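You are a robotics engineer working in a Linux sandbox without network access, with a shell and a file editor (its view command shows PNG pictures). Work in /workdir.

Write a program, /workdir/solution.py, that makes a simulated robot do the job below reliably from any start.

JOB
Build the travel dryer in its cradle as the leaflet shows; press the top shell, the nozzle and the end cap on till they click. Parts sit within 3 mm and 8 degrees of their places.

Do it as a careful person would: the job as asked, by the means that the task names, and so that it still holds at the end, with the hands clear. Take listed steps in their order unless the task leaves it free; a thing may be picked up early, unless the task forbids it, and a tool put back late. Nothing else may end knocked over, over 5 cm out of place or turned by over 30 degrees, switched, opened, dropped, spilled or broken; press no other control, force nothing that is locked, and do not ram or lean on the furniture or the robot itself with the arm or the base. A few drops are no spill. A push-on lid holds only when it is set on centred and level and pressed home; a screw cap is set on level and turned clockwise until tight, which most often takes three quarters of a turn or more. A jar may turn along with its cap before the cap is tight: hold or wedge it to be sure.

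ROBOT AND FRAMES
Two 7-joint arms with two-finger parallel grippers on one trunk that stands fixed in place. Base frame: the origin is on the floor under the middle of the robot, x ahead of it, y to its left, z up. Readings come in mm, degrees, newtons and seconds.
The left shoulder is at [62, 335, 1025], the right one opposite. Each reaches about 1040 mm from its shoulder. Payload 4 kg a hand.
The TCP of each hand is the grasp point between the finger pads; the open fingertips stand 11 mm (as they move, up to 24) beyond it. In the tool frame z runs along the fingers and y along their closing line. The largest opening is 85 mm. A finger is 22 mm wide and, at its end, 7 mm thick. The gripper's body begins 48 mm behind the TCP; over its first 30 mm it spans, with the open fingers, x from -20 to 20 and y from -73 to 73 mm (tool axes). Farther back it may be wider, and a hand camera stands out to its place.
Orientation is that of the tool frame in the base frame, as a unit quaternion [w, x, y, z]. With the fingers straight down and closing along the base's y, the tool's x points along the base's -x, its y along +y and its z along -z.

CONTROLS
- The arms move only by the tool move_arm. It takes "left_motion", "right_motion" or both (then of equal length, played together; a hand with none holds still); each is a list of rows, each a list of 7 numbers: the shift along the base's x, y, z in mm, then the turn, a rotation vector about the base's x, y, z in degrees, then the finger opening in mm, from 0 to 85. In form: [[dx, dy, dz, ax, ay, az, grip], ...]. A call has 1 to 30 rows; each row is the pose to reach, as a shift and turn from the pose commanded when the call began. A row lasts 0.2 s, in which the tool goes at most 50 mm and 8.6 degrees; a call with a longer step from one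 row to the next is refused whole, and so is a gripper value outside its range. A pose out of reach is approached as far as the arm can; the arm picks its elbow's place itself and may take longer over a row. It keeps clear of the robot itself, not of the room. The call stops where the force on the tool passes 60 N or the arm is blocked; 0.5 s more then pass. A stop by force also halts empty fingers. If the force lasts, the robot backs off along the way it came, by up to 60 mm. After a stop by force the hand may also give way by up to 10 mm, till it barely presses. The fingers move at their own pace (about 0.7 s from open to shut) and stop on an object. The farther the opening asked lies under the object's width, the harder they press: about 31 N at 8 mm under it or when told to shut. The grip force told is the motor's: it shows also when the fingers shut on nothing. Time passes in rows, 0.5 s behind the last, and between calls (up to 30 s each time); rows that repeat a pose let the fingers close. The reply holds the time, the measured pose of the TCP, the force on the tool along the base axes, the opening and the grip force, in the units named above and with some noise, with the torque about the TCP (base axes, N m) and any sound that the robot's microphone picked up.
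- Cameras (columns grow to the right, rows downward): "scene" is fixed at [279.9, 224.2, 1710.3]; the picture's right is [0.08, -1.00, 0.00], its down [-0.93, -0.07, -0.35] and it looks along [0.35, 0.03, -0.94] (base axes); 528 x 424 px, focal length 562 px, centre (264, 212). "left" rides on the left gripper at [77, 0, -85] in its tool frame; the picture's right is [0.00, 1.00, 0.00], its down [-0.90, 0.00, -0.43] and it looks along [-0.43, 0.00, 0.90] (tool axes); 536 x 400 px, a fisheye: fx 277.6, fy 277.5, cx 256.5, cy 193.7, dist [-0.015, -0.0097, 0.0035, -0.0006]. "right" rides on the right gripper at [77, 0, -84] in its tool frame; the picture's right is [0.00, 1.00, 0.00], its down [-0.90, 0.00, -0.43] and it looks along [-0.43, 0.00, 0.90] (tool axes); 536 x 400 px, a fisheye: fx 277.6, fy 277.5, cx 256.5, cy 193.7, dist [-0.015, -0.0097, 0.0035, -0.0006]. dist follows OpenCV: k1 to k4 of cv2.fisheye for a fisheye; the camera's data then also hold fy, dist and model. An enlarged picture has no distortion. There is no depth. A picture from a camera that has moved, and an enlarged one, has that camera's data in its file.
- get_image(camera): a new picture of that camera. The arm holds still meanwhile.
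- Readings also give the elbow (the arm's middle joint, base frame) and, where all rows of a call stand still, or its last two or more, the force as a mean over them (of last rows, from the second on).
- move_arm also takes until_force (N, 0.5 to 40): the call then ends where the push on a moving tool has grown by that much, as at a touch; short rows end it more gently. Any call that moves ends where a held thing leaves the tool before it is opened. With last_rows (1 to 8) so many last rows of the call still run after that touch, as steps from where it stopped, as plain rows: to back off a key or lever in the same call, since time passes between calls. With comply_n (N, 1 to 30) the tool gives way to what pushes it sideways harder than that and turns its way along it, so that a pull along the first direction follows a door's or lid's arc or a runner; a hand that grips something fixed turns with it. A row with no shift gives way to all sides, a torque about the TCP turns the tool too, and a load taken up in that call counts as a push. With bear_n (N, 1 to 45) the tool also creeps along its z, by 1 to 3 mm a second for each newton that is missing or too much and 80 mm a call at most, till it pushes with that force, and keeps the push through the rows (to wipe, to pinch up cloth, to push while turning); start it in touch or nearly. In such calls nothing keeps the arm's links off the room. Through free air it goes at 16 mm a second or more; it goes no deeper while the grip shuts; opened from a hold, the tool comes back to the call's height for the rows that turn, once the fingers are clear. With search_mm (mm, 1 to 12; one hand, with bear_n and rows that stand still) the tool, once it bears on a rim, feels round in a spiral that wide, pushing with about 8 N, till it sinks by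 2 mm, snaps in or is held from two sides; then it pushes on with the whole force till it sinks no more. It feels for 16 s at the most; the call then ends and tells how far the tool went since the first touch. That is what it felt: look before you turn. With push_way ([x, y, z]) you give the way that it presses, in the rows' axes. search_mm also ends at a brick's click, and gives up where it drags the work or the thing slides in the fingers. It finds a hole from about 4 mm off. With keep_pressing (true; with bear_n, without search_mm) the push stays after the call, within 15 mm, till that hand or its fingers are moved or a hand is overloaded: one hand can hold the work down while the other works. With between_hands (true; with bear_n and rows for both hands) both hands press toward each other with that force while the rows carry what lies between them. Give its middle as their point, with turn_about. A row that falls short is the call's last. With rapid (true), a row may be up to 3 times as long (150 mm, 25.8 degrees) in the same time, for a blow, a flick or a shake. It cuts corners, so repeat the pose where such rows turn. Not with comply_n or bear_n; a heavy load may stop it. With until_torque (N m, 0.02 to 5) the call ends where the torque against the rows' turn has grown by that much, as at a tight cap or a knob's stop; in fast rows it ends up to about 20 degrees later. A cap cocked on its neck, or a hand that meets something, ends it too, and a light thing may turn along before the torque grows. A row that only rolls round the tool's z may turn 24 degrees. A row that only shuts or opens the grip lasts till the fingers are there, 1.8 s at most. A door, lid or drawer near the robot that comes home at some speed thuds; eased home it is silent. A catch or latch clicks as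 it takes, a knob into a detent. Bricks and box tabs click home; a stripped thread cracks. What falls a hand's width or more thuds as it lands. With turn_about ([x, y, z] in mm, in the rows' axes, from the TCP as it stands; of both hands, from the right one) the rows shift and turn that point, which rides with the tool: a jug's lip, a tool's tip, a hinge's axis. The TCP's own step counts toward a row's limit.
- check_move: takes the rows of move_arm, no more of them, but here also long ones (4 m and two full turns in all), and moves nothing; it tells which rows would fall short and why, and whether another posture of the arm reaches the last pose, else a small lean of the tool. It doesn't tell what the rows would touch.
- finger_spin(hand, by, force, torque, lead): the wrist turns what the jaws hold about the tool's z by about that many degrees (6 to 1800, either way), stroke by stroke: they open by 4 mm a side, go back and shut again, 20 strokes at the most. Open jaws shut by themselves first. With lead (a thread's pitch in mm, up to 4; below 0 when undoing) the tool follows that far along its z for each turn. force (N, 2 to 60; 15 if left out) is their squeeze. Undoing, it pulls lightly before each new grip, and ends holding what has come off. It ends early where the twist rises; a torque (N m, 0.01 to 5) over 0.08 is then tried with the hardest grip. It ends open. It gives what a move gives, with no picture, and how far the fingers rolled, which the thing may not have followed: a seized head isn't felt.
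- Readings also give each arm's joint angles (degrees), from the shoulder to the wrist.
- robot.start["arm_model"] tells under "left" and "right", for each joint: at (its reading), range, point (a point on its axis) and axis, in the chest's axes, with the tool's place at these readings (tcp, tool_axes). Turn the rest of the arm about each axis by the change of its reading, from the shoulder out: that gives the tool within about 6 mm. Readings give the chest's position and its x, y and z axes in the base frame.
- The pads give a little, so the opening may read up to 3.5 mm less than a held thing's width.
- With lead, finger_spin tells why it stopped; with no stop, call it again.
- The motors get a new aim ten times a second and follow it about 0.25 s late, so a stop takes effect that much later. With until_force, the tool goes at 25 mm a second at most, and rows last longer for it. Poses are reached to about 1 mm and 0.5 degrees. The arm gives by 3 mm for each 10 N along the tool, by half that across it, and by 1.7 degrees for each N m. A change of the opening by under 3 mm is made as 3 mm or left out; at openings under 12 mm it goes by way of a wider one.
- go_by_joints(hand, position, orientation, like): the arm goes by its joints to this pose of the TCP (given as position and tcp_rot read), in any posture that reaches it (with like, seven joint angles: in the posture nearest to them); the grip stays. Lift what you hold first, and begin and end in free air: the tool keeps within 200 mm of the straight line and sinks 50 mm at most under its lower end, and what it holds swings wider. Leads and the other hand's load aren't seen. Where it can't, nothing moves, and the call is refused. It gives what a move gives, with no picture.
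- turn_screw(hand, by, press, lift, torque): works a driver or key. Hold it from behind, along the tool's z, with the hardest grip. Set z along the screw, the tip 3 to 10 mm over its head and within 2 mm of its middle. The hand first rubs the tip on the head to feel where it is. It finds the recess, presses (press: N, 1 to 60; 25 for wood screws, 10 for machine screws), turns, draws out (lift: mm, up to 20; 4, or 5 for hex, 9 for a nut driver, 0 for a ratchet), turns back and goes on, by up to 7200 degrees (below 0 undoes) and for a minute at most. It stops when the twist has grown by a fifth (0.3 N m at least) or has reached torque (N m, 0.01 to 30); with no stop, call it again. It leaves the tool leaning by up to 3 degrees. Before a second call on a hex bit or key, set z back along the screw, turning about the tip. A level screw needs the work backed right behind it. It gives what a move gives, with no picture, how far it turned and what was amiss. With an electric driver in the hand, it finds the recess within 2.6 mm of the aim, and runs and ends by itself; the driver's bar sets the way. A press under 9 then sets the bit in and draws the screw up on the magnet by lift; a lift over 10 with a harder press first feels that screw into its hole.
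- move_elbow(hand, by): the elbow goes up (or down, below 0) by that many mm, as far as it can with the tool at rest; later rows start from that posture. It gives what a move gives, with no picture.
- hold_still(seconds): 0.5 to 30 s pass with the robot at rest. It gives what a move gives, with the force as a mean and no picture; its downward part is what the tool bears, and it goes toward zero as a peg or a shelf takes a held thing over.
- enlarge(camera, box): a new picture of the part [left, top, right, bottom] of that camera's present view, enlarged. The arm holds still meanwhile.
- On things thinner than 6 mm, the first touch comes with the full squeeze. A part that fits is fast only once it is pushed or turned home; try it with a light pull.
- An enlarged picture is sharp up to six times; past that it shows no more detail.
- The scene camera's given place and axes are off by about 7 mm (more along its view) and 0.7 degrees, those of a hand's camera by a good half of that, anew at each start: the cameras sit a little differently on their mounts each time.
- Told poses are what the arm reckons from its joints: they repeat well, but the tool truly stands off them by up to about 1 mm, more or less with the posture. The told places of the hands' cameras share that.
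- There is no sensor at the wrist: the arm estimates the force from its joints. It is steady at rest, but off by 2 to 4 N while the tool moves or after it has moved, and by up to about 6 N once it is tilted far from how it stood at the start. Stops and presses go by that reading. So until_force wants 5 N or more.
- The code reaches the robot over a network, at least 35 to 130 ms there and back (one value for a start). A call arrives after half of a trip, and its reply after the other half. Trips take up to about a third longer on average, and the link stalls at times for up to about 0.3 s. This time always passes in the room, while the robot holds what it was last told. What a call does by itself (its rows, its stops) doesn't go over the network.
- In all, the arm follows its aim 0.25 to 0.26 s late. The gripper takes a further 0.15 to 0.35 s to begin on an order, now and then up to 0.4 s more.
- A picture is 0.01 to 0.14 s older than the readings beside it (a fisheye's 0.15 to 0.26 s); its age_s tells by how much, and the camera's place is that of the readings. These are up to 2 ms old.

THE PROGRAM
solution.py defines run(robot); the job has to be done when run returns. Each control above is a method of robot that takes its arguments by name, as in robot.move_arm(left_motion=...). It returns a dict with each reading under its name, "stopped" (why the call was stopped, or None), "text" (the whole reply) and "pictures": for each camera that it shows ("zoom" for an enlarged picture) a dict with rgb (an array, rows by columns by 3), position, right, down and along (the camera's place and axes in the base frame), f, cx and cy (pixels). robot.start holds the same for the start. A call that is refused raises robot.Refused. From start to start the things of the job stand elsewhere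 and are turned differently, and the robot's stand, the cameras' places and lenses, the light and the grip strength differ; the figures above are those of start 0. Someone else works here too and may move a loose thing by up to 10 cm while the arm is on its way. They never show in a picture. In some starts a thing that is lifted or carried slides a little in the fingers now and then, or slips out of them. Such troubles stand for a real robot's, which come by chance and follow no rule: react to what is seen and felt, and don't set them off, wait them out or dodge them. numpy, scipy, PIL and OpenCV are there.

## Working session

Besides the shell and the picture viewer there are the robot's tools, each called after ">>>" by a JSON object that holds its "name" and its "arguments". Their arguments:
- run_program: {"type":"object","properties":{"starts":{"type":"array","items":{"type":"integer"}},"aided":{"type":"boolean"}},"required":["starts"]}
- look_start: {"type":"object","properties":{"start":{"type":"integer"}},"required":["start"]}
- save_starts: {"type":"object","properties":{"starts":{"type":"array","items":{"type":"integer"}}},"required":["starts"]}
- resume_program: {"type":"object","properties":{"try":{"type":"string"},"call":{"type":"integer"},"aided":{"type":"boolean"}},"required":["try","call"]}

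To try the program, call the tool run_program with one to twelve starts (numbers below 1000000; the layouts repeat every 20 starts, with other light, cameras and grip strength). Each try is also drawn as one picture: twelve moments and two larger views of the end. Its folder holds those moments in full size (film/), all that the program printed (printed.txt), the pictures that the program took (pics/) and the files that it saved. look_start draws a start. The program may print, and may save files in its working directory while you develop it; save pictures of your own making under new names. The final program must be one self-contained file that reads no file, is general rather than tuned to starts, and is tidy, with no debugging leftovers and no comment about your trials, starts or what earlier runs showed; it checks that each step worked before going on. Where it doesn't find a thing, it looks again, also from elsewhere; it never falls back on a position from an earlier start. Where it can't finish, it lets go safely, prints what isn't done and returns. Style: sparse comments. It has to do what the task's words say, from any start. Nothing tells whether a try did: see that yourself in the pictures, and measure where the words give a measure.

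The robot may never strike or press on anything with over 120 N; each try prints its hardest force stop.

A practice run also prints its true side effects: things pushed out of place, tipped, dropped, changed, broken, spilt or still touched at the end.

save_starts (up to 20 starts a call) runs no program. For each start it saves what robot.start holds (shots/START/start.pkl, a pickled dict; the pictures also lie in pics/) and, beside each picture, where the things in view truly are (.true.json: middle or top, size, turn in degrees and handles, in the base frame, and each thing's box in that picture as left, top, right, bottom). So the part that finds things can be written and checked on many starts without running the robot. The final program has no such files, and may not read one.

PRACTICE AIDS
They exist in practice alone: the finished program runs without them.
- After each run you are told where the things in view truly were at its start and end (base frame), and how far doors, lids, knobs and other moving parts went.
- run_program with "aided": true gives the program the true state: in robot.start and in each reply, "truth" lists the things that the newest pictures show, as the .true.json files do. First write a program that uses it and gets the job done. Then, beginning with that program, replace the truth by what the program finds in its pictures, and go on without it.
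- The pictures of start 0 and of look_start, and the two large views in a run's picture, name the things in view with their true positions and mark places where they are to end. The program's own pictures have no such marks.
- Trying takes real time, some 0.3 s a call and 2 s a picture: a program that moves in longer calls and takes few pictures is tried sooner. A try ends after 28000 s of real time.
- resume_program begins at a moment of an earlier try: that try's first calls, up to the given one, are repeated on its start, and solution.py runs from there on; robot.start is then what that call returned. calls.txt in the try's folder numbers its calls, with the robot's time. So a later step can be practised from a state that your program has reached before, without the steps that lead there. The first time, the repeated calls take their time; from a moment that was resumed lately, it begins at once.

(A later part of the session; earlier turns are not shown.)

```bash
cd /workdir; ls; cat exp2.py; echo -----; cat solution.py | tail -n +$(($(wc -l < exp2.py)+1)); ls runs
```

```text
ba.py
exp2.py
explib.py
mont.py
pics
rect.py
runs
shots
solution.py
start0
v
import numpy as np, cv2, pickle, time
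from scipy.spatial.transform import Rotation as Rot
R0=np.diag([-1.,1,-1])
def Rz(a): return Rot.from_euler('z',a,degrees=True).as_matrix()
def Ry(a): return Rot.from_euler('y',a,degrees=True).as_matrix()
def Rx(a): return Rot.from_euler('x',a,degrees=True).as_matrix()
def q2R(q): return Rot.from_quat([q[1],q[2],q[3],q[0]]).as_matrix()
def tip(w): return np.sqrt(57.5**2-(w/2-5.6)**2)-33
class Arm:
    def __init__(s,robot,side):
        s.r=robot; s.side=side; s.L=robot.start
        if side+'_position' not in s.L: s.L=robot.hold_still(seconds=.5)
        s.g=min(85,s.L[side+'_grip_width'])
        if s.L[side+'_gripper_force']>5: s.g=0
        s.cp,s.cR=s.p,s.R
    @property
    def p(s): return np.array(s.L[s.side+'_position'])
    @property
    def R(s): return q2R(s.L[s.side+'_tcp_rot'])
    def show(s,tag,p=None,R=None):
        L=s.L; k=s.side
        extra=[l for l in L['text'].split('\n') if not l.startswith(('left_','right_','clock','chest','left joints','right joints'))]
        print(tag,s.p,'' if p is None else 'e'+str((s.p-p).round(1)),'' if R is None else Rot.from_matrix(s.R@R.T).as_rotvec(degrees=True).round(1),'F',L[k+'_wrist_force'],'w',L[k+'_grip_width'],L[k+'_gripper_force'],*[e[:14]+e[28:75] if e.startswith("stopped") else e[:100] for e in extra])
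    def go(s,p=None,R=None,g=None,step=40,hold=0,tag=None,**kw):
        p=s.cp if p is None else np.array(p,float); R1=s.cR if R is None else R; g=s.g if g is None else g
        d=p-s.cp; w=Rot.from_matrix(R1@s.cR.T).as_rotvec(degrees=True)
        n=max(1,int(np.ceil(max(np.linalg.norm(d)/step,np.linalg.norm(w)/8))))
        n=min(n,30-hold)
        rows=[[*(d*k/n),*(w*k/n),g] for k in list(range(1,n+1))+[n]*hold]
        s.L=s.r.move_arm(**{s.side+'_motion':[[float(x) for x in r] for r in rows]},**kw); s.g=g
        s.cp,s.cR=(s.p,s.R) if s.L['stopped'] or np.linalg.norm(s.p-p)>4 else (p,R1)
        if tag or s.L['stopped']: s.show(tag,p,R1)
    def yaw(s):
        x=-s.R[:,0]; y=np.degrees(np.arctan2(x[1],x[0])); j=s.L[s.side+'_joint angles'][6]
        return y+360*np.round((-180-j-y)/360)
    def travel(s,p,yaw,tilt=np.eye(3),g=None,z=880):
        if s.p[2]<z-2: s.go([*s.p[:2],z])
        while abs(yaw-s.yaw())>170: s.go(R=Rz(s.yaw()+120*np.sign(yaw-s.yaw()))@R0)
        s.go([p[0],p[1],z],tilt@Rz(yaw)@R0,g)
    def fine(s,p,R,tag='fine'):
        s.go(p,R,hold=1,step=20)
        for k in range(3):
            if np.abs(s.p-p).max()<.35: break
            s.go(s.cp+.7*(p-s.p),R,hold=1)
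        if tag: s.show(tag+f' k{k}',p,R)
    def pic(s,name,box=None,cam=None):
        cam=cam or s.side
        r=s.r.get_image(camera=cam) if box is None else s.r.enlarge(camera=cam,box=[int(b) for b in box])
        P=dict(r['pictures'][cam if box is None else 'zoom']); P['tool']=(s.p,s.R); P['truth']=r.get('truth'); P['w']=s.L[s.side+'_grip_width']
        pickle.dump(P,open(name+'.pkl','wb')); cv2.imwrite(name+'.png',P['rgb'][...,::-1])
        return P
S=np.array([743.6,292.7,785.3]); OFF=np.array([.6,-.3,-.7])
def pick(a,c,yaw,w,up,tilt=np.eye(3),name='',gap=14):
    R=tilt@Rz(yaw)@R0; p=np.array(c)+OFF-R[:,2]*(tip(w)+up)
    a.travel(p,yaw,tilt,min(85,w+gap)); a.fine(p+[0,0,25],R,None); a.pic(name+'_0pre',[168,130,368,330])
    a.go(p,R,step=10,until_force=8); a.fine(p,R,None)
    a.go(p,R,g=max(0,w-9),hold=4,tag=name+' grip'); a.pic(name+'_1grip',[188,160,348,320])
    return R,p-(np.array(c)+OFF)
def place(a,c,yaw,w,up,tilt=np.eye(3),name='',hover=25,gap=6):
    R=tilt@Rz(yaw)@R0; p=S+c-R[:,2]*(tip(w)+up)
    a.travel(p,yaw,tilt); a.fine(p+[0,0,hover],R,name+' hover'); a.pic(name+'_2hover',[168,130,368,330])
    a.go(p-[0,0,3],R,step=3,until_force=6,tag=name+' down')
    a.go(g=max(15,w+gap),hold=3,tag=name+' open'); a.go(a.p+[0,0,40],R)
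    P=a.pic(name+'_3done',[168,100,368,300]); print([ (t['name'],t['centre'],t['yaw'],t['tilt']) for t in P['truth'] if name in t['name']])
def truth(a,names,cam='left',box=[68,0,468,400],tag='t'):
    P=a.pic(tag,box,cam); print('    ',' | '.join(f"{t['name'][:6]} {[int(c) for c in t['centre']]} {t['yaw']:.0f} {t['tilt']}" for t in P['truth'] if any(n in t['name'] for n in names)))
-----
def run(robot):
    a=Arm(robot,'left')
    c=np.array([783,98,748])+[-52,14,0]
    pick(a,c,-180,36,1,name='top')
    R=Rz(-180)@R0; p=S+[-52,14.4,tip(36)+1]
    a.travel(p,-180,z=850); a.fine(p+[0,0,28],R,'hover'); 
    a.go(p-[0,0,3],R,step=3,until_force=6,tag='down'); truth(a,['shell'])
    a.go(g=50,hold=3,tag='open'); a.go(a.p+[0,0,40],g=0); truth(a,['shell'])
    a.go(S+[0,8,30+24+20],R); a.fine(S+[0,8,30+24+6],R,'above')
    for f in [8,20,23,26,32]:
        a.L=robot.move_arm(left_motion=[[0,0,0,0,0,0,0]]*8,bear_n=f); a.cp=a.p; a.show(f'bear{f}')
        if 'heard' in a.L['text']: break
    a.go(a.p+[0,0,30]); truth(a,['shell'])
    for name,c,w,yaw,end,sg in [('end cap',[595,511,768.5],57,-90,62.5+11,1),('nozzle',[596,425,766],52,-270,-60.5-10,-1)]:
        pick(a,c,yaw,w,-6,name=name)
        R=Rz(yaw)@R0; p=S+[0,end,tip(w)-6]
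        a.travel(p+[0,sg*22,0],yaw,z=860); a.fine(p+[0,sg*18,0],R,'hover')
        a.go(p-[0,sg*6,0],R,step=2,until_force=6,tag='touch'); truth(a,['shell',name])
        for f in [8,12,16,20,24,28,32]:
            a.L=robot.move_arm(left_motion=[[0,0,0,0,0,0,0]]*6,bear_n=f,push_way=[0,-sg,0]); a.cp=a.p; a.show(f'bear{f}'); truth(a,['shell',name])
            if 'heard' in a.L['text']: break
        a.go(g=w+14,hold=3,tag='open'); a.go(a.p+[0,0,50]); truth(a,['shell',name],tag=name+'_done')
002_start0
003_start9
004_start3
005_start3
006_start3
007_start3
008_start3
009_start3
010_start3
011_start3
```

```bash
cd /workdir; cat explib.py; cat rect.py; cat mont.py; cat ba.py
```

```text
import numpy as np, cv2, pickle, time
from scipy.spatial.transform import Rotation as Rot
R0=np.diag([-1.,1,-1])
def Rz(a): return Rot.from_euler('z',a,degrees=True).as_matrix()
def Ry(a): return Rot.from_euler('y',a,degrees=True).as_matrix()
def Rx(a): return Rot.from_euler('x',a,degrees=True).as_matrix()
def q2R(q): return Rot.from_quat([q[1],q[2],q[3],q[0]]).as_matrix()
class Arm:
    verbose=False
    def __init__(s,robot,side):
        s.r=robot; s.side=side; s.last=robot.start
        s.p=np.array(s.last[side+'_position']); s.R=q2R(s.last[side+'_tcp_rot']); s.g=min(85,s.last[side+'_grip_width']); s.log=[]
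    def meas(s): return np.array(s.last[s.side+'_position']), q2R(s.last[s.side+'_tcp_rot'])
    def go(s,p=None,R=None,g=None,step=40,hold=0,show=False,**kw):
        p=s.p if p is None else np.array(p,float); R=s.R if R is None else R; g=s.g if g is None else g
        d=p-s.p; w=Rot.from_matrix(R@s.R.T).as_rotvec(degrees=True)
        n=max(1,int(np.ceil(max(np.linalg.norm(d)/step,np.linalg.norm(w)/8))))
        if n+hold>30:
            s.go(s.p+d/2,Rot.from_rotvec(w/2,degrees=True).as_matrix()@s.R,g,step,**kw)
            return s.go(p,R,g,step,hold,show,**kw)
        rows=[[*(d*k/n),*(w*k/n),g] for k in list(range(1,n+1))+[n]*hold]
        t=time.time()
        s.last=s.r.move_arm(**{s.side+'_motion':[[float(x) for x in r] for r in rows]},**kw)
        s.p,s.R,s.g=p,R,g
        L=s.last
        mp,mR=s.meas()
        if s.verbose or L['stopped'] or np.linalg.norm(mp-p)>3: print(s.side,'go',p.round(1),'at',mp,'dR',Rot.from_matrix(mR@R.T).as_rotvec(degrees=True).round(2),'F',L[s.side+'_wrist_force'],'w',L[s.side+'_grip_width'],L[s.side+'_gripper_force'],'stop',L['stopped'],list(L['pictures']),'t',L['clock'],round(time.time()-t,1))
        if show: print(L['text'])
        if L['stopped']: s.p,s.R=mp,mR
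        return L
    def still(s,t=0.5): s.last=s.r.hold_still(seconds=t); return s.last
    def zoom(s,name,P,X,size):
        d=np.linalg.norm(np.array(X)-P['position']); u,v=proj(P,X); h=max(45,P['f']*size/2/d)
        return s.pic(name,[u-h,v-h,u+h,v+h]) if 0<u<536 and 0<v<400 else None
    def pic(s,name,box=None,cam=None):
        cam=cam or s.side
        r=s.r.get_image(camera=cam) if box is None else s.r.enlarge(camera=cam,box=[int(b) for b in np.clip(box,0,[536,400,536,400])])
        P=dict(r['pictures'][cam if box is None else 'zoom']); P['tool']=s.meas(); P['truth']=r.get('truth'); P['joints']=s.last[s.side+'_joint angles']; P['w']=s.last[s.side+'_grip_width']
        pickle.dump(P,open(name+'.pkl','wb')); cv2.imwrite(name+'.png',P['rgb'][...,::-1])
        return P
def proj(P,X):
    X=np.asarray(X,float); d=X-P['position']
    c=np.stack([d@P['right'],d@P['down'],d@P['along']],-1)
    if P.get('model')=='fisheye':
        r=np.hypot(c[...,0],c[...,1]); th=np.arctan2(r,c[...,2]); k=P['dist']
        td=th*(1+k[0]*th**2+k[1]*th**4+k[2]*th**6+k[3]*th**8); s=td/np.maximum(r,1e-9)
        return np.stack([P['f']*c[...,0]*s+P['cx'],P['fy']*c[...,1]*s+P['cy']],-1)
    return np.stack([P['f']*c[...,0]/c[...,2]+P['cx'],P['f']*c[...,1]/c[...,2]+P['cy']],-1)
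def rays(P,uv):
    x=(uv[...,0]-P['cx'])/P['f']; y=(uv[...,1]-P['cy'])/P.get('fy',P['f'])
    if P.get('model')=='fisheye':
        td=np.hypot(x,y); th=td.copy(); k=P['dist']
        for _ in range(8): th=td/(1+k[0]*th**2+k[1]*th**4+k[2]*th**6+k[3]*th**8)
        s=np.sin(th)/np.maximum(td,1e-9); return np.stack([x*s,y*s,np.cos(th)],-1)
    d=np.stack([x,y,np.ones_like(x)],-1); return d/np.linalg.norm(d,axis=-1)[...,None]
def axes(P): return np.stack([P['right'],P['down'],P['along']],1)
import pickle,glob,numpy as np,cv2
from explib import *
def load(name,D='runs/005_start3',cal=None):
    P=pickle.load(open(f'{D}/{name}.pkl','rb'))
    x=pickle.load(open('runs/005_start3/cal.pk','rb')) if cal is None else cal
    C=axes(P); P['position']=P['position']+C@x[3:6]; C=C@Rot.from_rotvec(x[:3],degrees=True).as_matrix()
    P['right'],P['down'],P['along']=C.T
    return P
def rect(P,o,u,v,ur,vr,s=8,grid=5,gamma=0.7):
    a=np.arange(ur[0],ur[1],1/s)+.5/s; b=np.arange(vr[0],vr[1],1/s)+.5/s
    X=np.array(o,float)+a[None,:,None]*np.array(u,float)+b[:,None,None]*np.array(v,float)
    m=(proj(P,X)-.5).astype(np.float32)
    im=cv2.remap(P['rgb'][...,::-1].copy(),m[...,0],m[...,1],cv2.INTER_CUBIC)
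    im=(255*(im/255.)**gamma).astype(np.uint8)
    if grid:
        for t in range(int(np.ceil(ur[0]/grid))*grid,int(ur[1])+1,grid):
            for q in range(int(np.ceil(vr[0]/grid))*grid,int(vr[1])+1,grid):
                cv2.circle(im,(int((t-ur[0])*s),int((q-vr[0])*s)),1,(0,255,0) if t%10==0 and q%10==0 else (255,255,0),-1)
            if t%10==0: cv2.putText(im,str(t),(int((t-ur[0])*s)-10,12),0,.4,(0,255,255),1)
        for q in range(int(np.ceil(vr[0]/10))*10,int(vr[1])+1,10): cv2.putText(im,str(q),(0,int((q-vr[0])*s)+4),0,.4,(0,255,255),1)
    return im
import sys,cv2,numpy as np
def mont(files,out,cols=3,scale=1.0,label=True):
    ims=[]
    for f in files:
        im=cv2.imread(f) if isinstance(f,str) else f
        if scale!=1: im=cv2.resize(im,None,fx=scale,fy=scale,interpolation=cv2.INTER_CUBIC if scale>1 else cv2.INTER_AREA)
        if label and isinstance(f,str): cv2.putText(im,f.split('/')[-1][:-4],(4,14),0,0.45,(0,255,255),1)
        ims.append(im)
    h=max(i.shape[0] for i in ims); w=max(i.shape[1] for i in ims)
    rows=(len(ims)+cols-1)//cols
    M=np.zeros((rows*h,cols*w,3),np.uint8)
    for k,i in enumerate(ims): M[k//cols*h:k//cols*h+i.shape[0],k%cols*w:k%cols*w+i.shape[1]]=i
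    cv2.imwrite(out,M)
if __name__=='__main__':
    mont(sys.argv[4:],sys.argv[1],int(sys.argv[2]),float(sys.argv[3]))
import pickle,glob,sys,numpy as np,cv2
from explib import *
from scipy.optimize import least_squares
D=sys.argv[1]
def rays(P,uv):
    x=(uv[:,0]-P['cx'])/P['f']; y=(uv[:,1]-P['cy'])/P.get('fy',P['f'])
    if P.get('model')=='fisheye':
        td=np.hypot(x,y); th=td.copy(); k=P['dist']
        for _ in range(8): th=td/(1+k[0]*th**2+k[1]*th**4+k[2]*th**6+k[3]*th**8)
        s=np.sin(th)/np.maximum(td,1e-9); return np.stack([x*s,y*s,np.cos(th)],1)
    d=np.stack([x,y,np.ones_like(x)],1); return d/np.linalg.norm(d,axis=1)[:,None]
files=sorted(glob.glob(D+'/f*.pkl')+glob.glob(D+'/z*.pkl'))
Ps=[pickle.load(open(f,'rb')) for f in files]
pose=[int(f.split('/')[-1][1:3]) for f in files]
sift=cv2.SIFT_create(contrastThreshold=0.02)
F=[]
for P in Ps:
    g=cv2.cvtColor(P['rgb'],cv2.COLOR_RGB2GRAY)
    k,d=sift.detectAndCompute(g,None)
    k=[a for a in k]; uv=np.array([a.pt for a in k])+0.5-0.25
    sz=np.array([a.size for a in k])
    r=rays(P,uv); ok=(sz<9)&(r[:,2]>0.6)
    F.append((r[ok],d[ok],P['f']))
C=[np.stack([P['right'],P['down'],P['along']],1) for P in Ps]; O=[P['position'] for P in Ps]
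M=[]; bf=cv2.BFMatcher()
for i in range(len(Ps)):
    for j in range(i):
        if pose[i]==pose[j] or len(F[i][0])<5 or len(F[j][0])<5: continue
        m=[a for a,b in bf.knnMatch(F[i][1],F[j][1],k=2) if a.distance<0.7*b.distance]
        if len(m)<4: continue
        a=F[i][0][[x.queryIdx for x in m]]; b=F[j][0][[x.trainIdx for x in m]]
        A=a@C[i].T; B=b@C[j].T; n=np.cross(A,B); nn=np.linalg.norm(n,axis=1); w=O[j]-O[i]
        dist=np.abs(n@w)/nn; t=np.einsum('ij,ij->i',np.cross(w,B),n)/nn**2; X=O[i]+A*t[:,None]
        ok=(dist<12)&(nn>0.15)&(t>90)&(t<500)&(X[:,2]>725)&(X[:,2]<900)&(X[:,0]>480)
        for k in np.where(ok)[0]: M.append((i,j,*a[k],*b[k],X[k,2]))
M=np.array(M); print(len(M))
I=M[:,0].astype(int);J=M[:,1].astype(int);a=M[:,2:5];b=M[:,5:8]; C=np.array(C);O=np.array(O); pose=np.array(pose); f=np.array([P['f'] for P in Ps]); npose=pose.max()+1
def res(x,full=False):
    dR=Rot.from_rotvec(x[:3],degrees=True).as_matrix(); O2=O+C@x[3:6]; C2=C@dR
    if len(x)>6:
        e=x[6:].reshape(-1,6); O2=O2+e[pose,:3]; C2=Rot.from_rotvec(e[pose,3:],degrees=True).as_matrix()@C2
    A=np.einsum('nij,nj->ni',C2[I],a);B=np.einsum('nij,nj->ni',C2[J],b)
    n=np.cross(A,B); nn=np.linalg.norm(n,axis=1); w=O2[J]-O2[I]
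    d=np.einsum('ij,ij->i',n,w)/nn; t=np.einsum('ij,ij->i',np.cross(w,B),n)/nn**2; u=np.einsum('ij,ij->i',np.cross(w,A),n)/nn**2
    s=np.hypot(t/f[I],u/f[J])*0.35
    if full: return d,O2[I]+A*t[:,None]
    r=d/s
    if len(x)>6: r=np.r_[r,(e/[.3,.3,.3,.04,.04,.04]).ravel()]
    return r
x=np.zeros(6)
for sc in [20,5,1.5]: x=least_squares(res,x,loss='cauchy',f_scale=sc).x
d,X=res(x,True); print(x.round(3),np.median(abs(d)),np.median(abs(res(x))))
x2=least_squares(res,np.r_[x,np.zeros(6*npose)],loss='cauchy',f_scale=1.5,max_nfev=15).x
d,X=res(x2,True); print(x2[:6].round(3),np.median(abs(d)),np.median(abs(res(x2)[:len(d)])))
e=x2[6:].reshape(-1,6); print(e.std(0).round(3))
h,ed=np.histogram(X[abs(d)<.3,2],np.arange(734,746,.5)); print(list(zip(ed,h.tolist()))[4:20])
pickle.dump(x2,open(D+'/cal.pk','wb'))
```

View /workdir/start0/pics/000_scene.png

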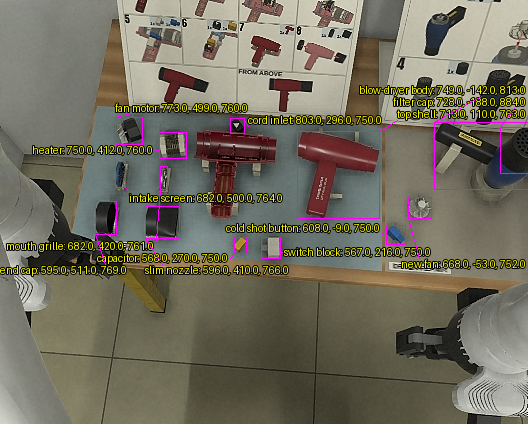

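```bash
cd /workdir; cat runs/011_start3/printed.txt | cut -c1-260 | tail -70; ls runs/011_start3 runs/011_start3/film runs/005_start3 runs/002_start0
```

```text
top grip [732.  111.3 771.3] e[ 0.4 -0.4 -0.1] [-0.2  0.1 -0.1] F [2.3, -1.8, 4.3] w 35.9 32.0
hover k2 [691.1 307.6 837.3] e[-0.5  0.5 -0.1] [-0.1  0.1 -0.1] F [0.5, -0.5, 1.5] w 35.9 31.7
down [692.7 306.8 813.9] e[ 1.1 -0.3  7.5] [-0.2 -0.5  0.1] F [-0.1, -1.5, 3.2] w 35.9 31.9 stopped in row): the force on the tool changed by as much as 
     top sh [691, 293, 805] -90 2 | bottom [690, 293, 772] -90 1
open [691.6 306.9 813.7] e[-1.1  0.1 -0.2] [ 0.1  0.6 -0. ] F [1.3, -1.3, 1.2] w 49.9 0.1
     top sh [690, 293, 802] -90 0 | bottom [690, 293, 771] -90 0
above k1 [743.3 300.7 845. ] e[-0.3  0.  -0.3] [0.5 0.3 0.1] F [0.6, -0.4, 2.3] w 0.0 30.6
bear8 [743.2 301.  841.1]   F [0.2, -0.2, 7.7] w 0.0 28.6
bear20 [743.6 300.9 840.7]   F [-4.5, 0.7, 20.5] w 0.0 28.6
bear23 [743.8 300.9 840.6]   F [-5.6, 1.5, 23.1] w 0.0 29.5
bear26 [743.1 300.8 839.9]   F [-9.1, 1.6, 26.4] w 0.0 29.3 heard: snap
     top sh [690, 293, 801] -90 0 | bottom [690, 293, 771] -90 0
end cap grip [596.4 511.  782.4] e[0.8 0.3 0.9] [-0.1 -0.2 -0.3] F [0.2, 0.3, 0.8] w 57.2 32.2
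hover k2 [743.2 383.6 799.2] e[-0.4 -0.6  0.2] [ 0.1 -0.2 -0.3] F [1.4, 0.5, 1.1] w 56.7 38.5
touch [744.1 367.  798.7] e[ 0.5  6.8 -0.3] [ 0.2 -0.2 -0.2] F [0.7, 2.0, 0.5] w 56.7 37.7 stopped in row): the force on the tool changed by as much as 
     top sh [690, 292, 801] -90 0 | end ca [743, 367, 787] 177 90 | bottom [690, 292, 771] -90 0
bear8 [744.1 366.5 799. ]   F [1.3, 8.2, 0.6] w 56.7 38.3
     top sh [690, 292, 801] -90 0 | end ca [743, 367, 787] -179 90 | bottom [690, 292, 771] -90 0
bear12 [744.2 366.1 799.2]   F [0.8, 12.5, 0.7] w 56.7 37.7
     top sh [690, 292, 801] -90 0 | end ca [743, 367, 787] -178 90 | bottom [690, 292, 771] -90 0
bear16 [744.1 365.9 799.4]   F [0.5, 16.2, 0.8] w 56.7 38.1
     top sh [690, 292, 801] -90 1 | end ca [743, 366, 787] -176 89 | bottom [690, 292, 771] -90 1
bear20 [744.3 364.9 800. ]   F [2.7, 19.1, 1.7] w 56.4 37.4 heard: snap
     top sh [690, 292, 801] -90 1 | end ca [744, 365, 788] -174 89 | bottom [690, 292, 771] -90 1
open [744.5 365.1 800.1] e[0.2 0.2 0.1] [ 1.2  0.1 -0.2] F [0.7, 0.0, 1.4] w 71.5 0.1
     top sh [690, 293, 801] -90 0 | end ca [743, 366, 786] 180 90 | bottom [690, 293, 771] -90 0
nozzle grip [596.8 423.9 780. ] e[ 0.2 -0.8 -0.1] [0.2 0.2 0.2] F [2.2, 0.9, -0.4] w 52.5 38.2
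hover k2 [743.  204.3 801. ] e[-0.6  0.1  0.9] [0.2 0.1 0.2] F [0.9, -0.7, 0.4] w 52.5 38.1
touch [743.9 213.  800.3] e[  0.3 -15.2   0.2] [-0.2 -0.   0.1] F [1.4, -3.3, 0.3] w 52.5 38.0 stopped in row: the force on the tool changed by as much as w
     top sh [690, 293, 801] -90 0 | slim n [743, 198, 787] 171 90 | bottom [690, 294, 771] -90 0
bear8 [744.6 214.3 801.2]   F [2.0, -7.4, 0.6] w 52.5 38.1
     top sh [690, 294, 801] -90 0 | slim n [744, 200, 788] -155 90 | bottom [690, 294, 771] -90 0
bear12 [745.  218.6 802. ]   F [6.4, -10.4, 1.4] w 52.5 38.5
     top sh [690, 294, 802] -89 1 | slim n [744, 204, 788] -128 90 | bottom [690, 294, 772] -89 1
bear16 [746.2 222.1 803.7]   F [9.7, -13.7, 1.3] w 52.5 37.9
     top sh [690, 295, 803] -88 2 | slim n [746, 207, 790] -85 89 | bottom [691, 295, 773] -88 2
bear20 [746.8 225.7 804.4]   F [8.4, -18.7, 3.6] w 52.5 38.2
     top sh [690, 295, 803] -87 2 | slim n [746, 211, 791] -82 89 | bottom [691, 295, 773] -87 2
bear24 [747.  226.4 805.3]   F [9.3, -23.7, 3.7] w 52.5 38.0
     top sh [690, 296, 804] -87 2 | slim n [747, 211, 792] -78 88 | bottom [691, 296, 774] -87 2
bear28 [747.2 227.1 806.3]   F [11.2, -27.7, 4.3] w 52.5 38.5
     top sh [689, 296, 804] -87 3 | slim n [747, 212, 793] -78 88 | bottom [691, 296, 774] -87 3
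bear32 [747.  227.5 807.5]   F [12.5, -32.5, 4.8] w 52.5 38.1
     top sh [689, 296, 805] -87 3 | slim n [747, 212, 795] -78 88 | bottom [691, 296, 775] -87 3
open [743.2 258.2 800.4] e[-3.8 30.7 -7.1] [0.3 0.  0. ] F [0.2, -1.3, 1.0] w 66.0 0.2 heard: pop, pop
     top sh [690, 298, 801] -90 0 | slim n [742, 206, 785] 135 93 | bottom [690, 293, 771] -90 0
runs/002_start0:
calls.txt
film
film.png
pics
printed.txt
solution.py

runs/005_start3:
cal.pk
calls.txt
f00.pkl
f00.png
f01.pkl
f01.png
f02.pkl
f02.png
f03.pkl
f03.png
f04.pkl
f04.png
f05.pkl
f05.png
f06.pkl
f06.png
f07.pkl
f07.png
f08.pkl
f08.png
f09.pkl
f09.png
f10.pkl
f10.png
f11.pkl
f11.png
f12.pkl
f12.png
f13.pkl
f13.png
f14.pkl
f14.png
f15.pkl
f15.png
f16.pkl
f16.png
f17.pkl
f17.png
f18.pkl
f18.png
f19.pkl
f19.png
f20.pkl
f20.png
f21.pkl
f21.png
f22.pkl
f22.png
f23.pkl
f23.png
f24.pkl
f24.png
f25.pkl
f25.png
film
film.png
g20.pkl
g20.png
g40.pkl
g40.png
g5.pkl
g5.png
g60.pkl
g60.png
g85.pkl
g85.png
pics
printed.txt
solution.py
z00_shell.pkl
z00_shell.png
z01_shell.pkl
z01_shell.png
z02_shell.pkl
z02_shell.png
z03_front.pkl
z03_front.png
z03_h1.pkl
z03_h1.png
z03_h2.pkl
z03_h2.png
z03_mid.pkl
z03_mid.png
z03_rear.pkl
z03_rear.png
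z03_shell.pkl
z03_shell.png
z04_h1.pkl
z04_h1.png
z04_h2.pkl
z04_h2.png
z04_shell.pkl
z04_shell.png
z05_front.pkl
z05_front.png
z05_mid.pkl
z05_mid.png
z05_rear.pkl
z05_rear.png
z05_shell.pkl
z05_shell.png
z06_shell.pkl
z06_shell.png
z07_front.pkl
z07_front.png
z07_h1.pkl
z07_h1.png
z07_h2.pkl
z07_h2.png
z07_mid.pkl
z07_mid.png
z07_rear.pkl
z07_rear.png
z07_shell.pkl
z07_shell.png
z08_shell.pkl
z08_shell.png
z09_front.pkl
z09_front.png
z09_h1.pkl
z09_h1.png
z09_h2.pkl
z09_h2.png
z09_mid.pkl
z09_mid.png
z09_rear.pkl
z09_rear.png
z09_shell.pkl
z09_shell.png
z10_shell.pkl
z10_shell.png
z11_front.pkl
z11_front.png
z11_h1.pkl
z11_h1.png
z11_h2.pkl
z11_h2.png
z11_mid.pkl
z11_mid.png
z11_rear.pkl
z11_rear.png
z11_shell.pkl
z11_shell.png
z14_cap.pkl
z14_cap.png
z14_grille.pkl
z14_grille.png
z14_heater.pkl
z14_heater.png
z14_nozzle.pkl
z14_nozzle.png
z14_screen.pkl
z14_screen.png
z15_cap.pkl
z15_cap.png
z15_grille.pkl
z15_grille.png
z15_nozzle.pkl
z15_nozzle.png
z15_screen.pkl
z15_screen.png
z16_cap.pkl
z16_cap.png
z16_grille.pkl
z16_grille.png
z16_heater.pkl
z16_heater.png
z16_nozzle.pkl
z16_nozzle.png
z16_screen.pkl
z16_screen.png
z17_cap.pkl
z17_cap.png
z17_grille.pkl
z17_grille.png
z17_heater.pkl
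z17_heater.png
z17_motor.pkl
z17_motor.png
z17_nozzle.pkl
z17_nozzle.png
z17_screen.pkl
z17_screen.png
z18_heater.pkl
z18_heater.png
z18_motor.pkl
z18_motor.png
z19_button.pkl
z19_button.png
z19_inlet.pkl
z19_inlet.png
z19_switch.pkl
z19_switch.png
z20_button.pkl
z20_button.png
z20_inlet.pkl
z20_inlet.png
z20_switch.pkl
z20_switch.png
z21_button.pkl
z21_button.png
z21_inlet.pkl
z21_inlet.png
z21_switch.pkl
z21_switch.png
z22_capa.pkl
z22_capa.png
z22_top.pkl
z22_top.png
z22_topb.pkl
z22_topb.png
z22_toph.pkl
z22_toph.png
z23_capa.pkl
z23_capa.png
z23_top.pkl
z23_top.png
z23_topb.pkl
z23_topb.png
z23_toph.pkl
z23_toph.png
z24_top.pkl
z24_top.png
z24_topb.pkl
z24_topb.png
z24_toph.pkl
z24_toph.png

runs/011_start3:
calls.txt
end cap_0pre.pkl
end cap_0pre.png
end cap_1grip.pkl
end cap_1grip.png
end cap_done.pkl
end cap_done.png
film
film.png
nozzle_0pre.pkl
nozzle_0pre.png
nozzle_1grip.pkl
nozzle_1grip.png
nozzle_done.pkl
nozzle_done.png
pics
printed.txt
solution.py
t.pkl
t.png
top_0pre.pkl
top_0pre.png
top_1grip.pkl
top_1grip.png

runs/011_start3/film:
00_181s.png
01_191s.png
02_201s.png
03_214s.png
04_226s.png
05_239s.png
06_239s.png
07_253s.png
08_267s.png
09_283s.png
10_299s.png
11_304s.png
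```

```bash
cd /workdir; python3 mont.py v/a.png 3 1 runs/005_start3/z00_shell.png runs/005_start3/z03_shell.png runs/005_start3/z05_shell.png runs/005_start3/z07_shell.png runs/005_start3/f00.png runs/005_start3/z14_nozzle.png; cat runs/011_start3/calls.txt | tail -n 95 | cut -c1-110; ls v | head -100
```

```text
160 191.9 s move_arm
161 192.9 s move_arm
162 193.8 s move_arm
163 196.0 s move_arm
164 196.1 s enlarge
165 197.0 s move_arm
166 198.6 s move_arm
167 199.6 s move_arm
168 200.5 s move_arm
169 201.5 s move_arm
170 202.4 s move_arm
171 205.2 s move_arm
172 205.3 s enlarge
173 207.1 s move_arm
174 208.3 s move_arm
175 208.4 s enlarge
176 209.6 s move_arm
177 210.5 s move_arm
178 211.4 s move_arm
179 213.6 s move_arm
180 215.8 s move_arm
181 217.9 s move_arm
182 220.1 s move_arm
183 221.0 s move_arm
184 221.0 s enlarge
185 221.8 s move_arm
186 224.8 s move_arm
187 226.3 s move_arm
188 226.4 s enlarge
189 228.0 s move_arm
190 228.9 s move_arm
191 229.8 s move_arm
192 230.8 s move_arm
193 231.8 s move_arm
194 233.7 s move_arm
195 233.8 s enlarge
196 235.5 s move_arm
197 238.9 s move_arm
198 240.4 s move_arm
199 241.4 s move_arm
200 242.3 s move_arm
201 243.3 s move_arm
202 246.6 s move_arm
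203 246.7 s enlarge
204 249.0 s move_arm
205 249.1 s enlarge
206 250.9 s move_arm
207 250.9 s enlarge
208 252.7 s move_arm
209 252.7 s enlarge
210 254.5 s move_arm
211 254.6 s enlarge
212 257.2 s move_arm
213 258.1 s move_arm
214 258.2 s enlarge
215 259.0 s move_arm
216 262.9 s move_arm
217 265.0 s move_arm
218 266.6 s move_arm
219 267.5 s move_arm
220 268.5 s move_arm
221 269.4 s move_arm
222 269.5 s enlarge
223 271.0 s move_arm
224 272.0 s move_arm
225 272.9 s move_arm
226 273.9 s move_arm
227 274.8 s move_arm
228 276.8 s move_arm
229 276.8 s enlarge
230 277.8 s move_arm
231 280.5 s move_arm
232 282.8 s move_arm
233 283.8 s move_arm
234 284.8 s move_arm
235 285.7 s move_arm
236 287.9 s move_arm
237 288.0 s enlarge
238 290.1 s move_arm
239 290.2 s enlarge
240 292.0 s move_arm
241 292.0 s enlarge
242 293.8 s move_arm
243 293.9 s enlarge
244 295.6 s move_arm
245 295.7 s enlarge
246 297.5 s move_arm
247 297.5 s enlarge
248 299.3 s move_arm
249 299.4 s enlarge
250 301.1 s move_arm
251 301.2 s enlarge
252 302.9 s move_arm
253 303.9 s move_arm
254 304.0 s enlarge
a.png
b.png
sc0.png
sc12.png
sc18.png
sc6.png
```

View /workdir/v/a.png

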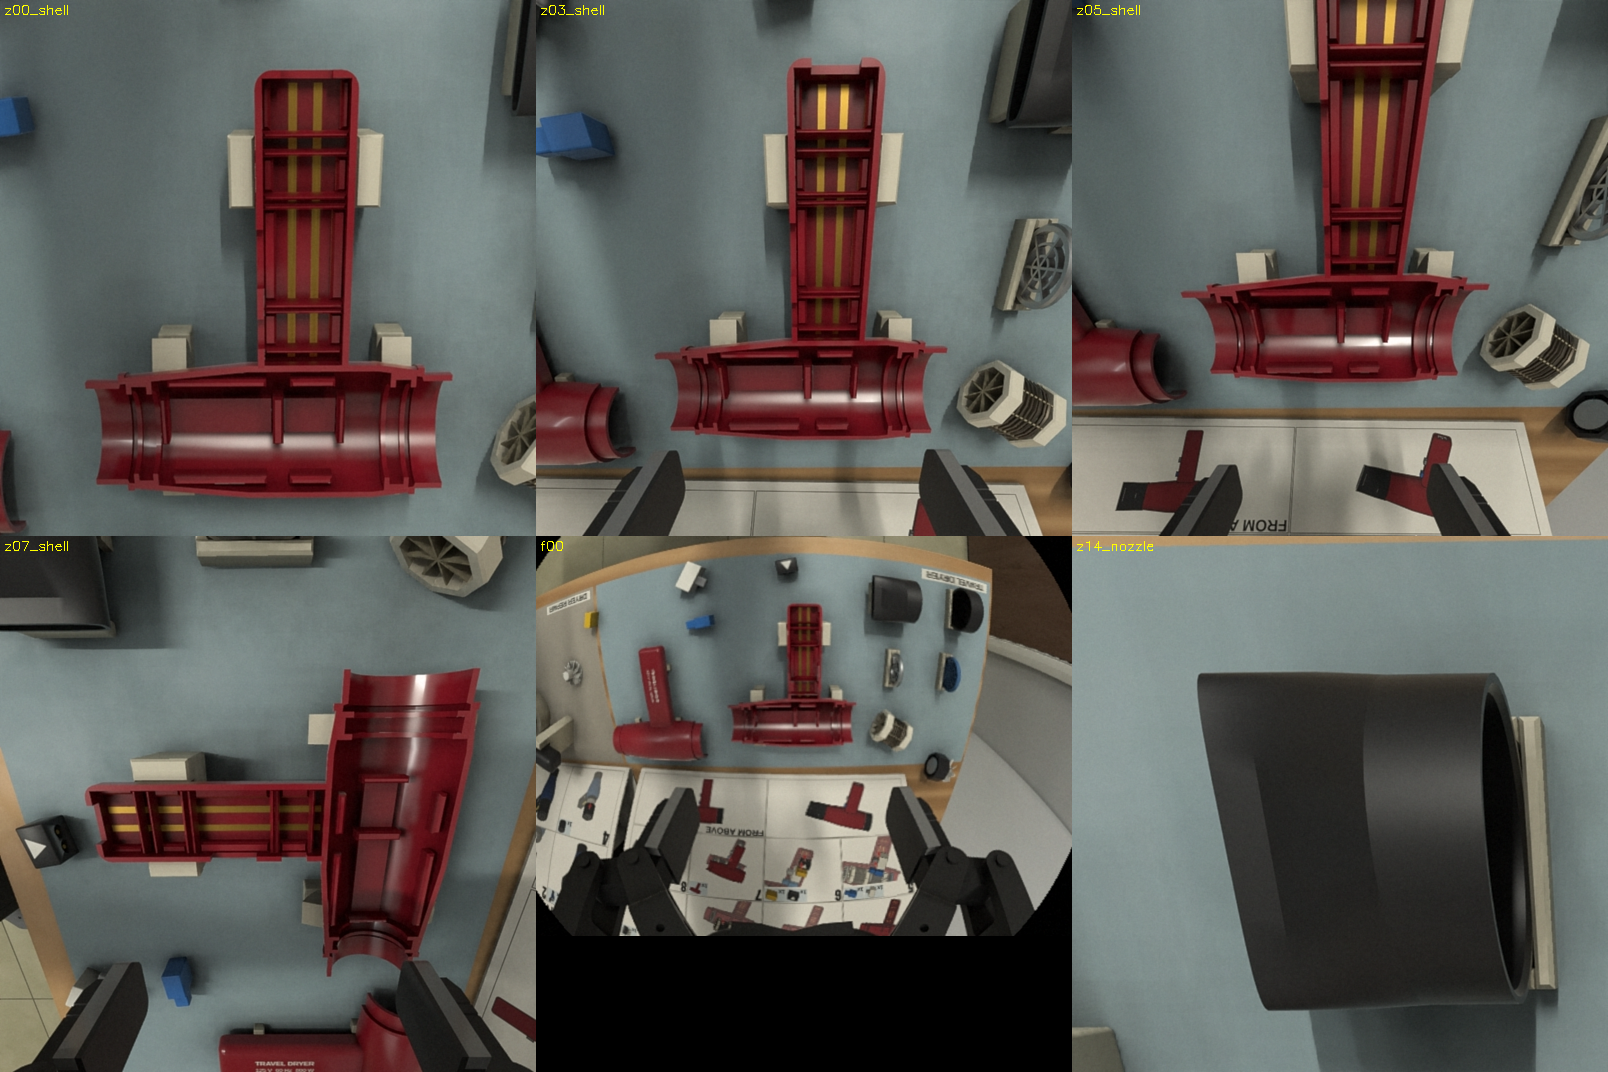

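```bash
cd /workdir; for r in 008 009 010; do echo == $r; grep -A28 "nozzle grip" runs/${r}_start3/printed.txt | cut -c1-200; done; python3 mont.py v/a.png 3 1 "runs/011_start3/nozzle_0pre.png" runs/011_start3/nozzle_1grip.png runs/011_start3/t.png runs/011_start3/film/10_299s.png runs/005_start3/z15_nozzle.png runs/005_start3/z16_nozzle.png
```

```text
== 008
== 009
nozzle grip [596.8 424.8 781.1] e[0.2 0.1 1. ] [ 0.3  0.  -0.2] F [0.9, 0.5, 1.1] w 52.5 31.8
hover k2 [744.  204.  800.8] e[ 0.4 -0.2  0.7] [ 0.3  0.  -0.2] F [0.5, -0.6, 1.6] w 52.5 31.7
press6 [743.7 213.7 801.1] e[  0.1 -14.5   1. ] [-0.1 -0.1 -0.3] F [0.8, -3.1, -0.5] w 52.5 32.3 stopped in row 9 (left hand): the force on the tool changed by as much as was asked; the commanded pose
[('top shell', [730.0, 98.0, 763.0], -90.0, 0), ('slim nozzle', [743.0, 199.0, 786.0], 152.0, 90), ('bottom shell', [690.0, 294.0, 771.0], -90.0, 0)]
press12 [744.9 220.1 801.9] e[ 1.3 -8.1  1.8] [-0.6 -0.4 -0.2] F [7.2, -11.2, 0.7] w 52.5 31.7
[('top shell', [730.0, 98.0, 763.0], -90.0, 0), ('slim nozzle', [744.0, 205.0, 787.0], -79.0, 90), ('bottom shell', [690.0, 294.0, 772.0], -89.0, 1)]
press20 [745.  224.5 801.1] e[ 1.4 -3.7  1. ] [-0.2 -0.1  0.4] F [9.7, -15.1, 0.8] w 52.5 32.5
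[('top shell', [730.0, 98.0, 763.0], -90.0, 0), ('slim nozzle', [744.0, 209.0, 786.0], -165.0, 90), ('bottom shell', [689.0, 295.0, 773.0], -88.0, 3)]
press28 [744.6 224.5 801.1] e[ 1.  -3.7  1. ] [-0.3 -0.2  0.3] F [11.8, -18.7, 0.7] w 52.5 31.6 heard: snap
[('top shell', [730.0, 98.0, 763.0], -90.0, 0), ('slim nozzle', [744.0, 210.0, 786.0], -139.0, 90), ('bottom shell', [689.0, 295.0, 773.0], -88.0, 3)]
open [744.4 223.8 801. ] e[ 0.8 -4.4  0.9] [-0.4  0.1  0.3] F [-0.4, 1.1, 0.0] w 66.3 0.0
[('top shell', [730.0, 98.0, 763.0], -90.0, 0), ('slim nozzle', [743.0, 206.0, 786.0], -138.0, 88), ('bottom shell', [690.0, 293.0, 771.0], -90.0, 0)]
== 010
nozzle grip [597.2 424.7 780.3] e[0.6 0.  0.2] [-0.   0.2 -0. ] F [1.5, -0.1, 0.7] w 52.5 32.0
hover k1 [743.3 204.3 800.3] e[-0.3  0.1  0.2] [ 0.2  0.  -0. ] F [0.8, -0.1, 2.7] w 52.5 32.1
touch [744.  213.2 800.1] e[  0.4 -15.    0. ] [ 0.  0. -0.] F [2.7, -2.3, -0.1] w 52.5 32.2 stopped in row 8 (left hand): the force on the tool changed by as much as was asked; the commanded pose now
     [('top shell', [691.0, 292.0, 801.0], -91.0, 0), ('slim nozzle', [743.0, 198.0, 786.0], 42.0, 91), ('bottom shell', [690.0, 294.0, 771.0], -90.0, 0)]
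bear8 [744.4 214.7 801.1]   F [3.6, -7.3, -0.6] w 52.5 32.2
     [('top shell', [691.0, 292.0, 801.0], -91.0, 0), ('slim nozzle', [744.0, 200.0, 787.0], 12.0, 90), ('bottom shell', [690.0, 294.0, 771.0], -90.0, 0)]
bear14 [745.6 220.7 802.5]   F [8.0, -12.4, -2.6] w 52.5 31.7
     [('top shell', [691.0, 293.0, 802.0], -90.0, 1), ('slim nozzle', [745.0, 206.0, 788.0], -15.0, 90), ('bottom shell', [691.0, 295.0, 772.0], -88.0, 1)]
bear20 [746.8 225.5 804.1]   F [11.5, -19.2, 1.7] w 52.5 32.1
     [('top shell', [691.0, 297.0, 803.0], -89.0, 2), ('slim nozzle', [746.0, 211.0, 790.0], -31.0, 89), ('bottom shell', [691.0, 295.0, 773.0], -87.0, 2)]
bear26 [747.1 226.8 805.3]   F [11.8, -25.5, 3.1] w 52.5 32.5
     [('top shell', [690.0, 297.0, 803.0], -88.0, 2), ('slim nozzle', [747.0, 212.0, 791.0], -41.0, 89), ('bottom shell', [691.0, 296.0, 773.0], -87.0, 2)]
bear32 [746.7 236.6 805.3]   F [12.4, -24.6, 2.6] w 53.3 34.0 heard: snap
     [('top shell', [689.0, 300.0, 804.0], -86.0, 3), ('slim nozzle', [747.0, 214.0, 792.0], -40.0, 89), ('bottom shell', [691.0, 296.0, 774.0], -87.0, 3)]
open [746.2 235.1 804.5] e[-0.5 -1.5 -0.8] [-1.7 -0.6  0. ] F [1.1, -1.1, 0.7] w 66.8 0.0
     [('top shell', [689.0, 298.0, 801.0], -89.0, 0), ('slim nozzle', [743.0, 208.0, 786.0], -175.0, 90), ('bottom shell', [690.0, 293.0, 771.0], -90.0, 0)]
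```

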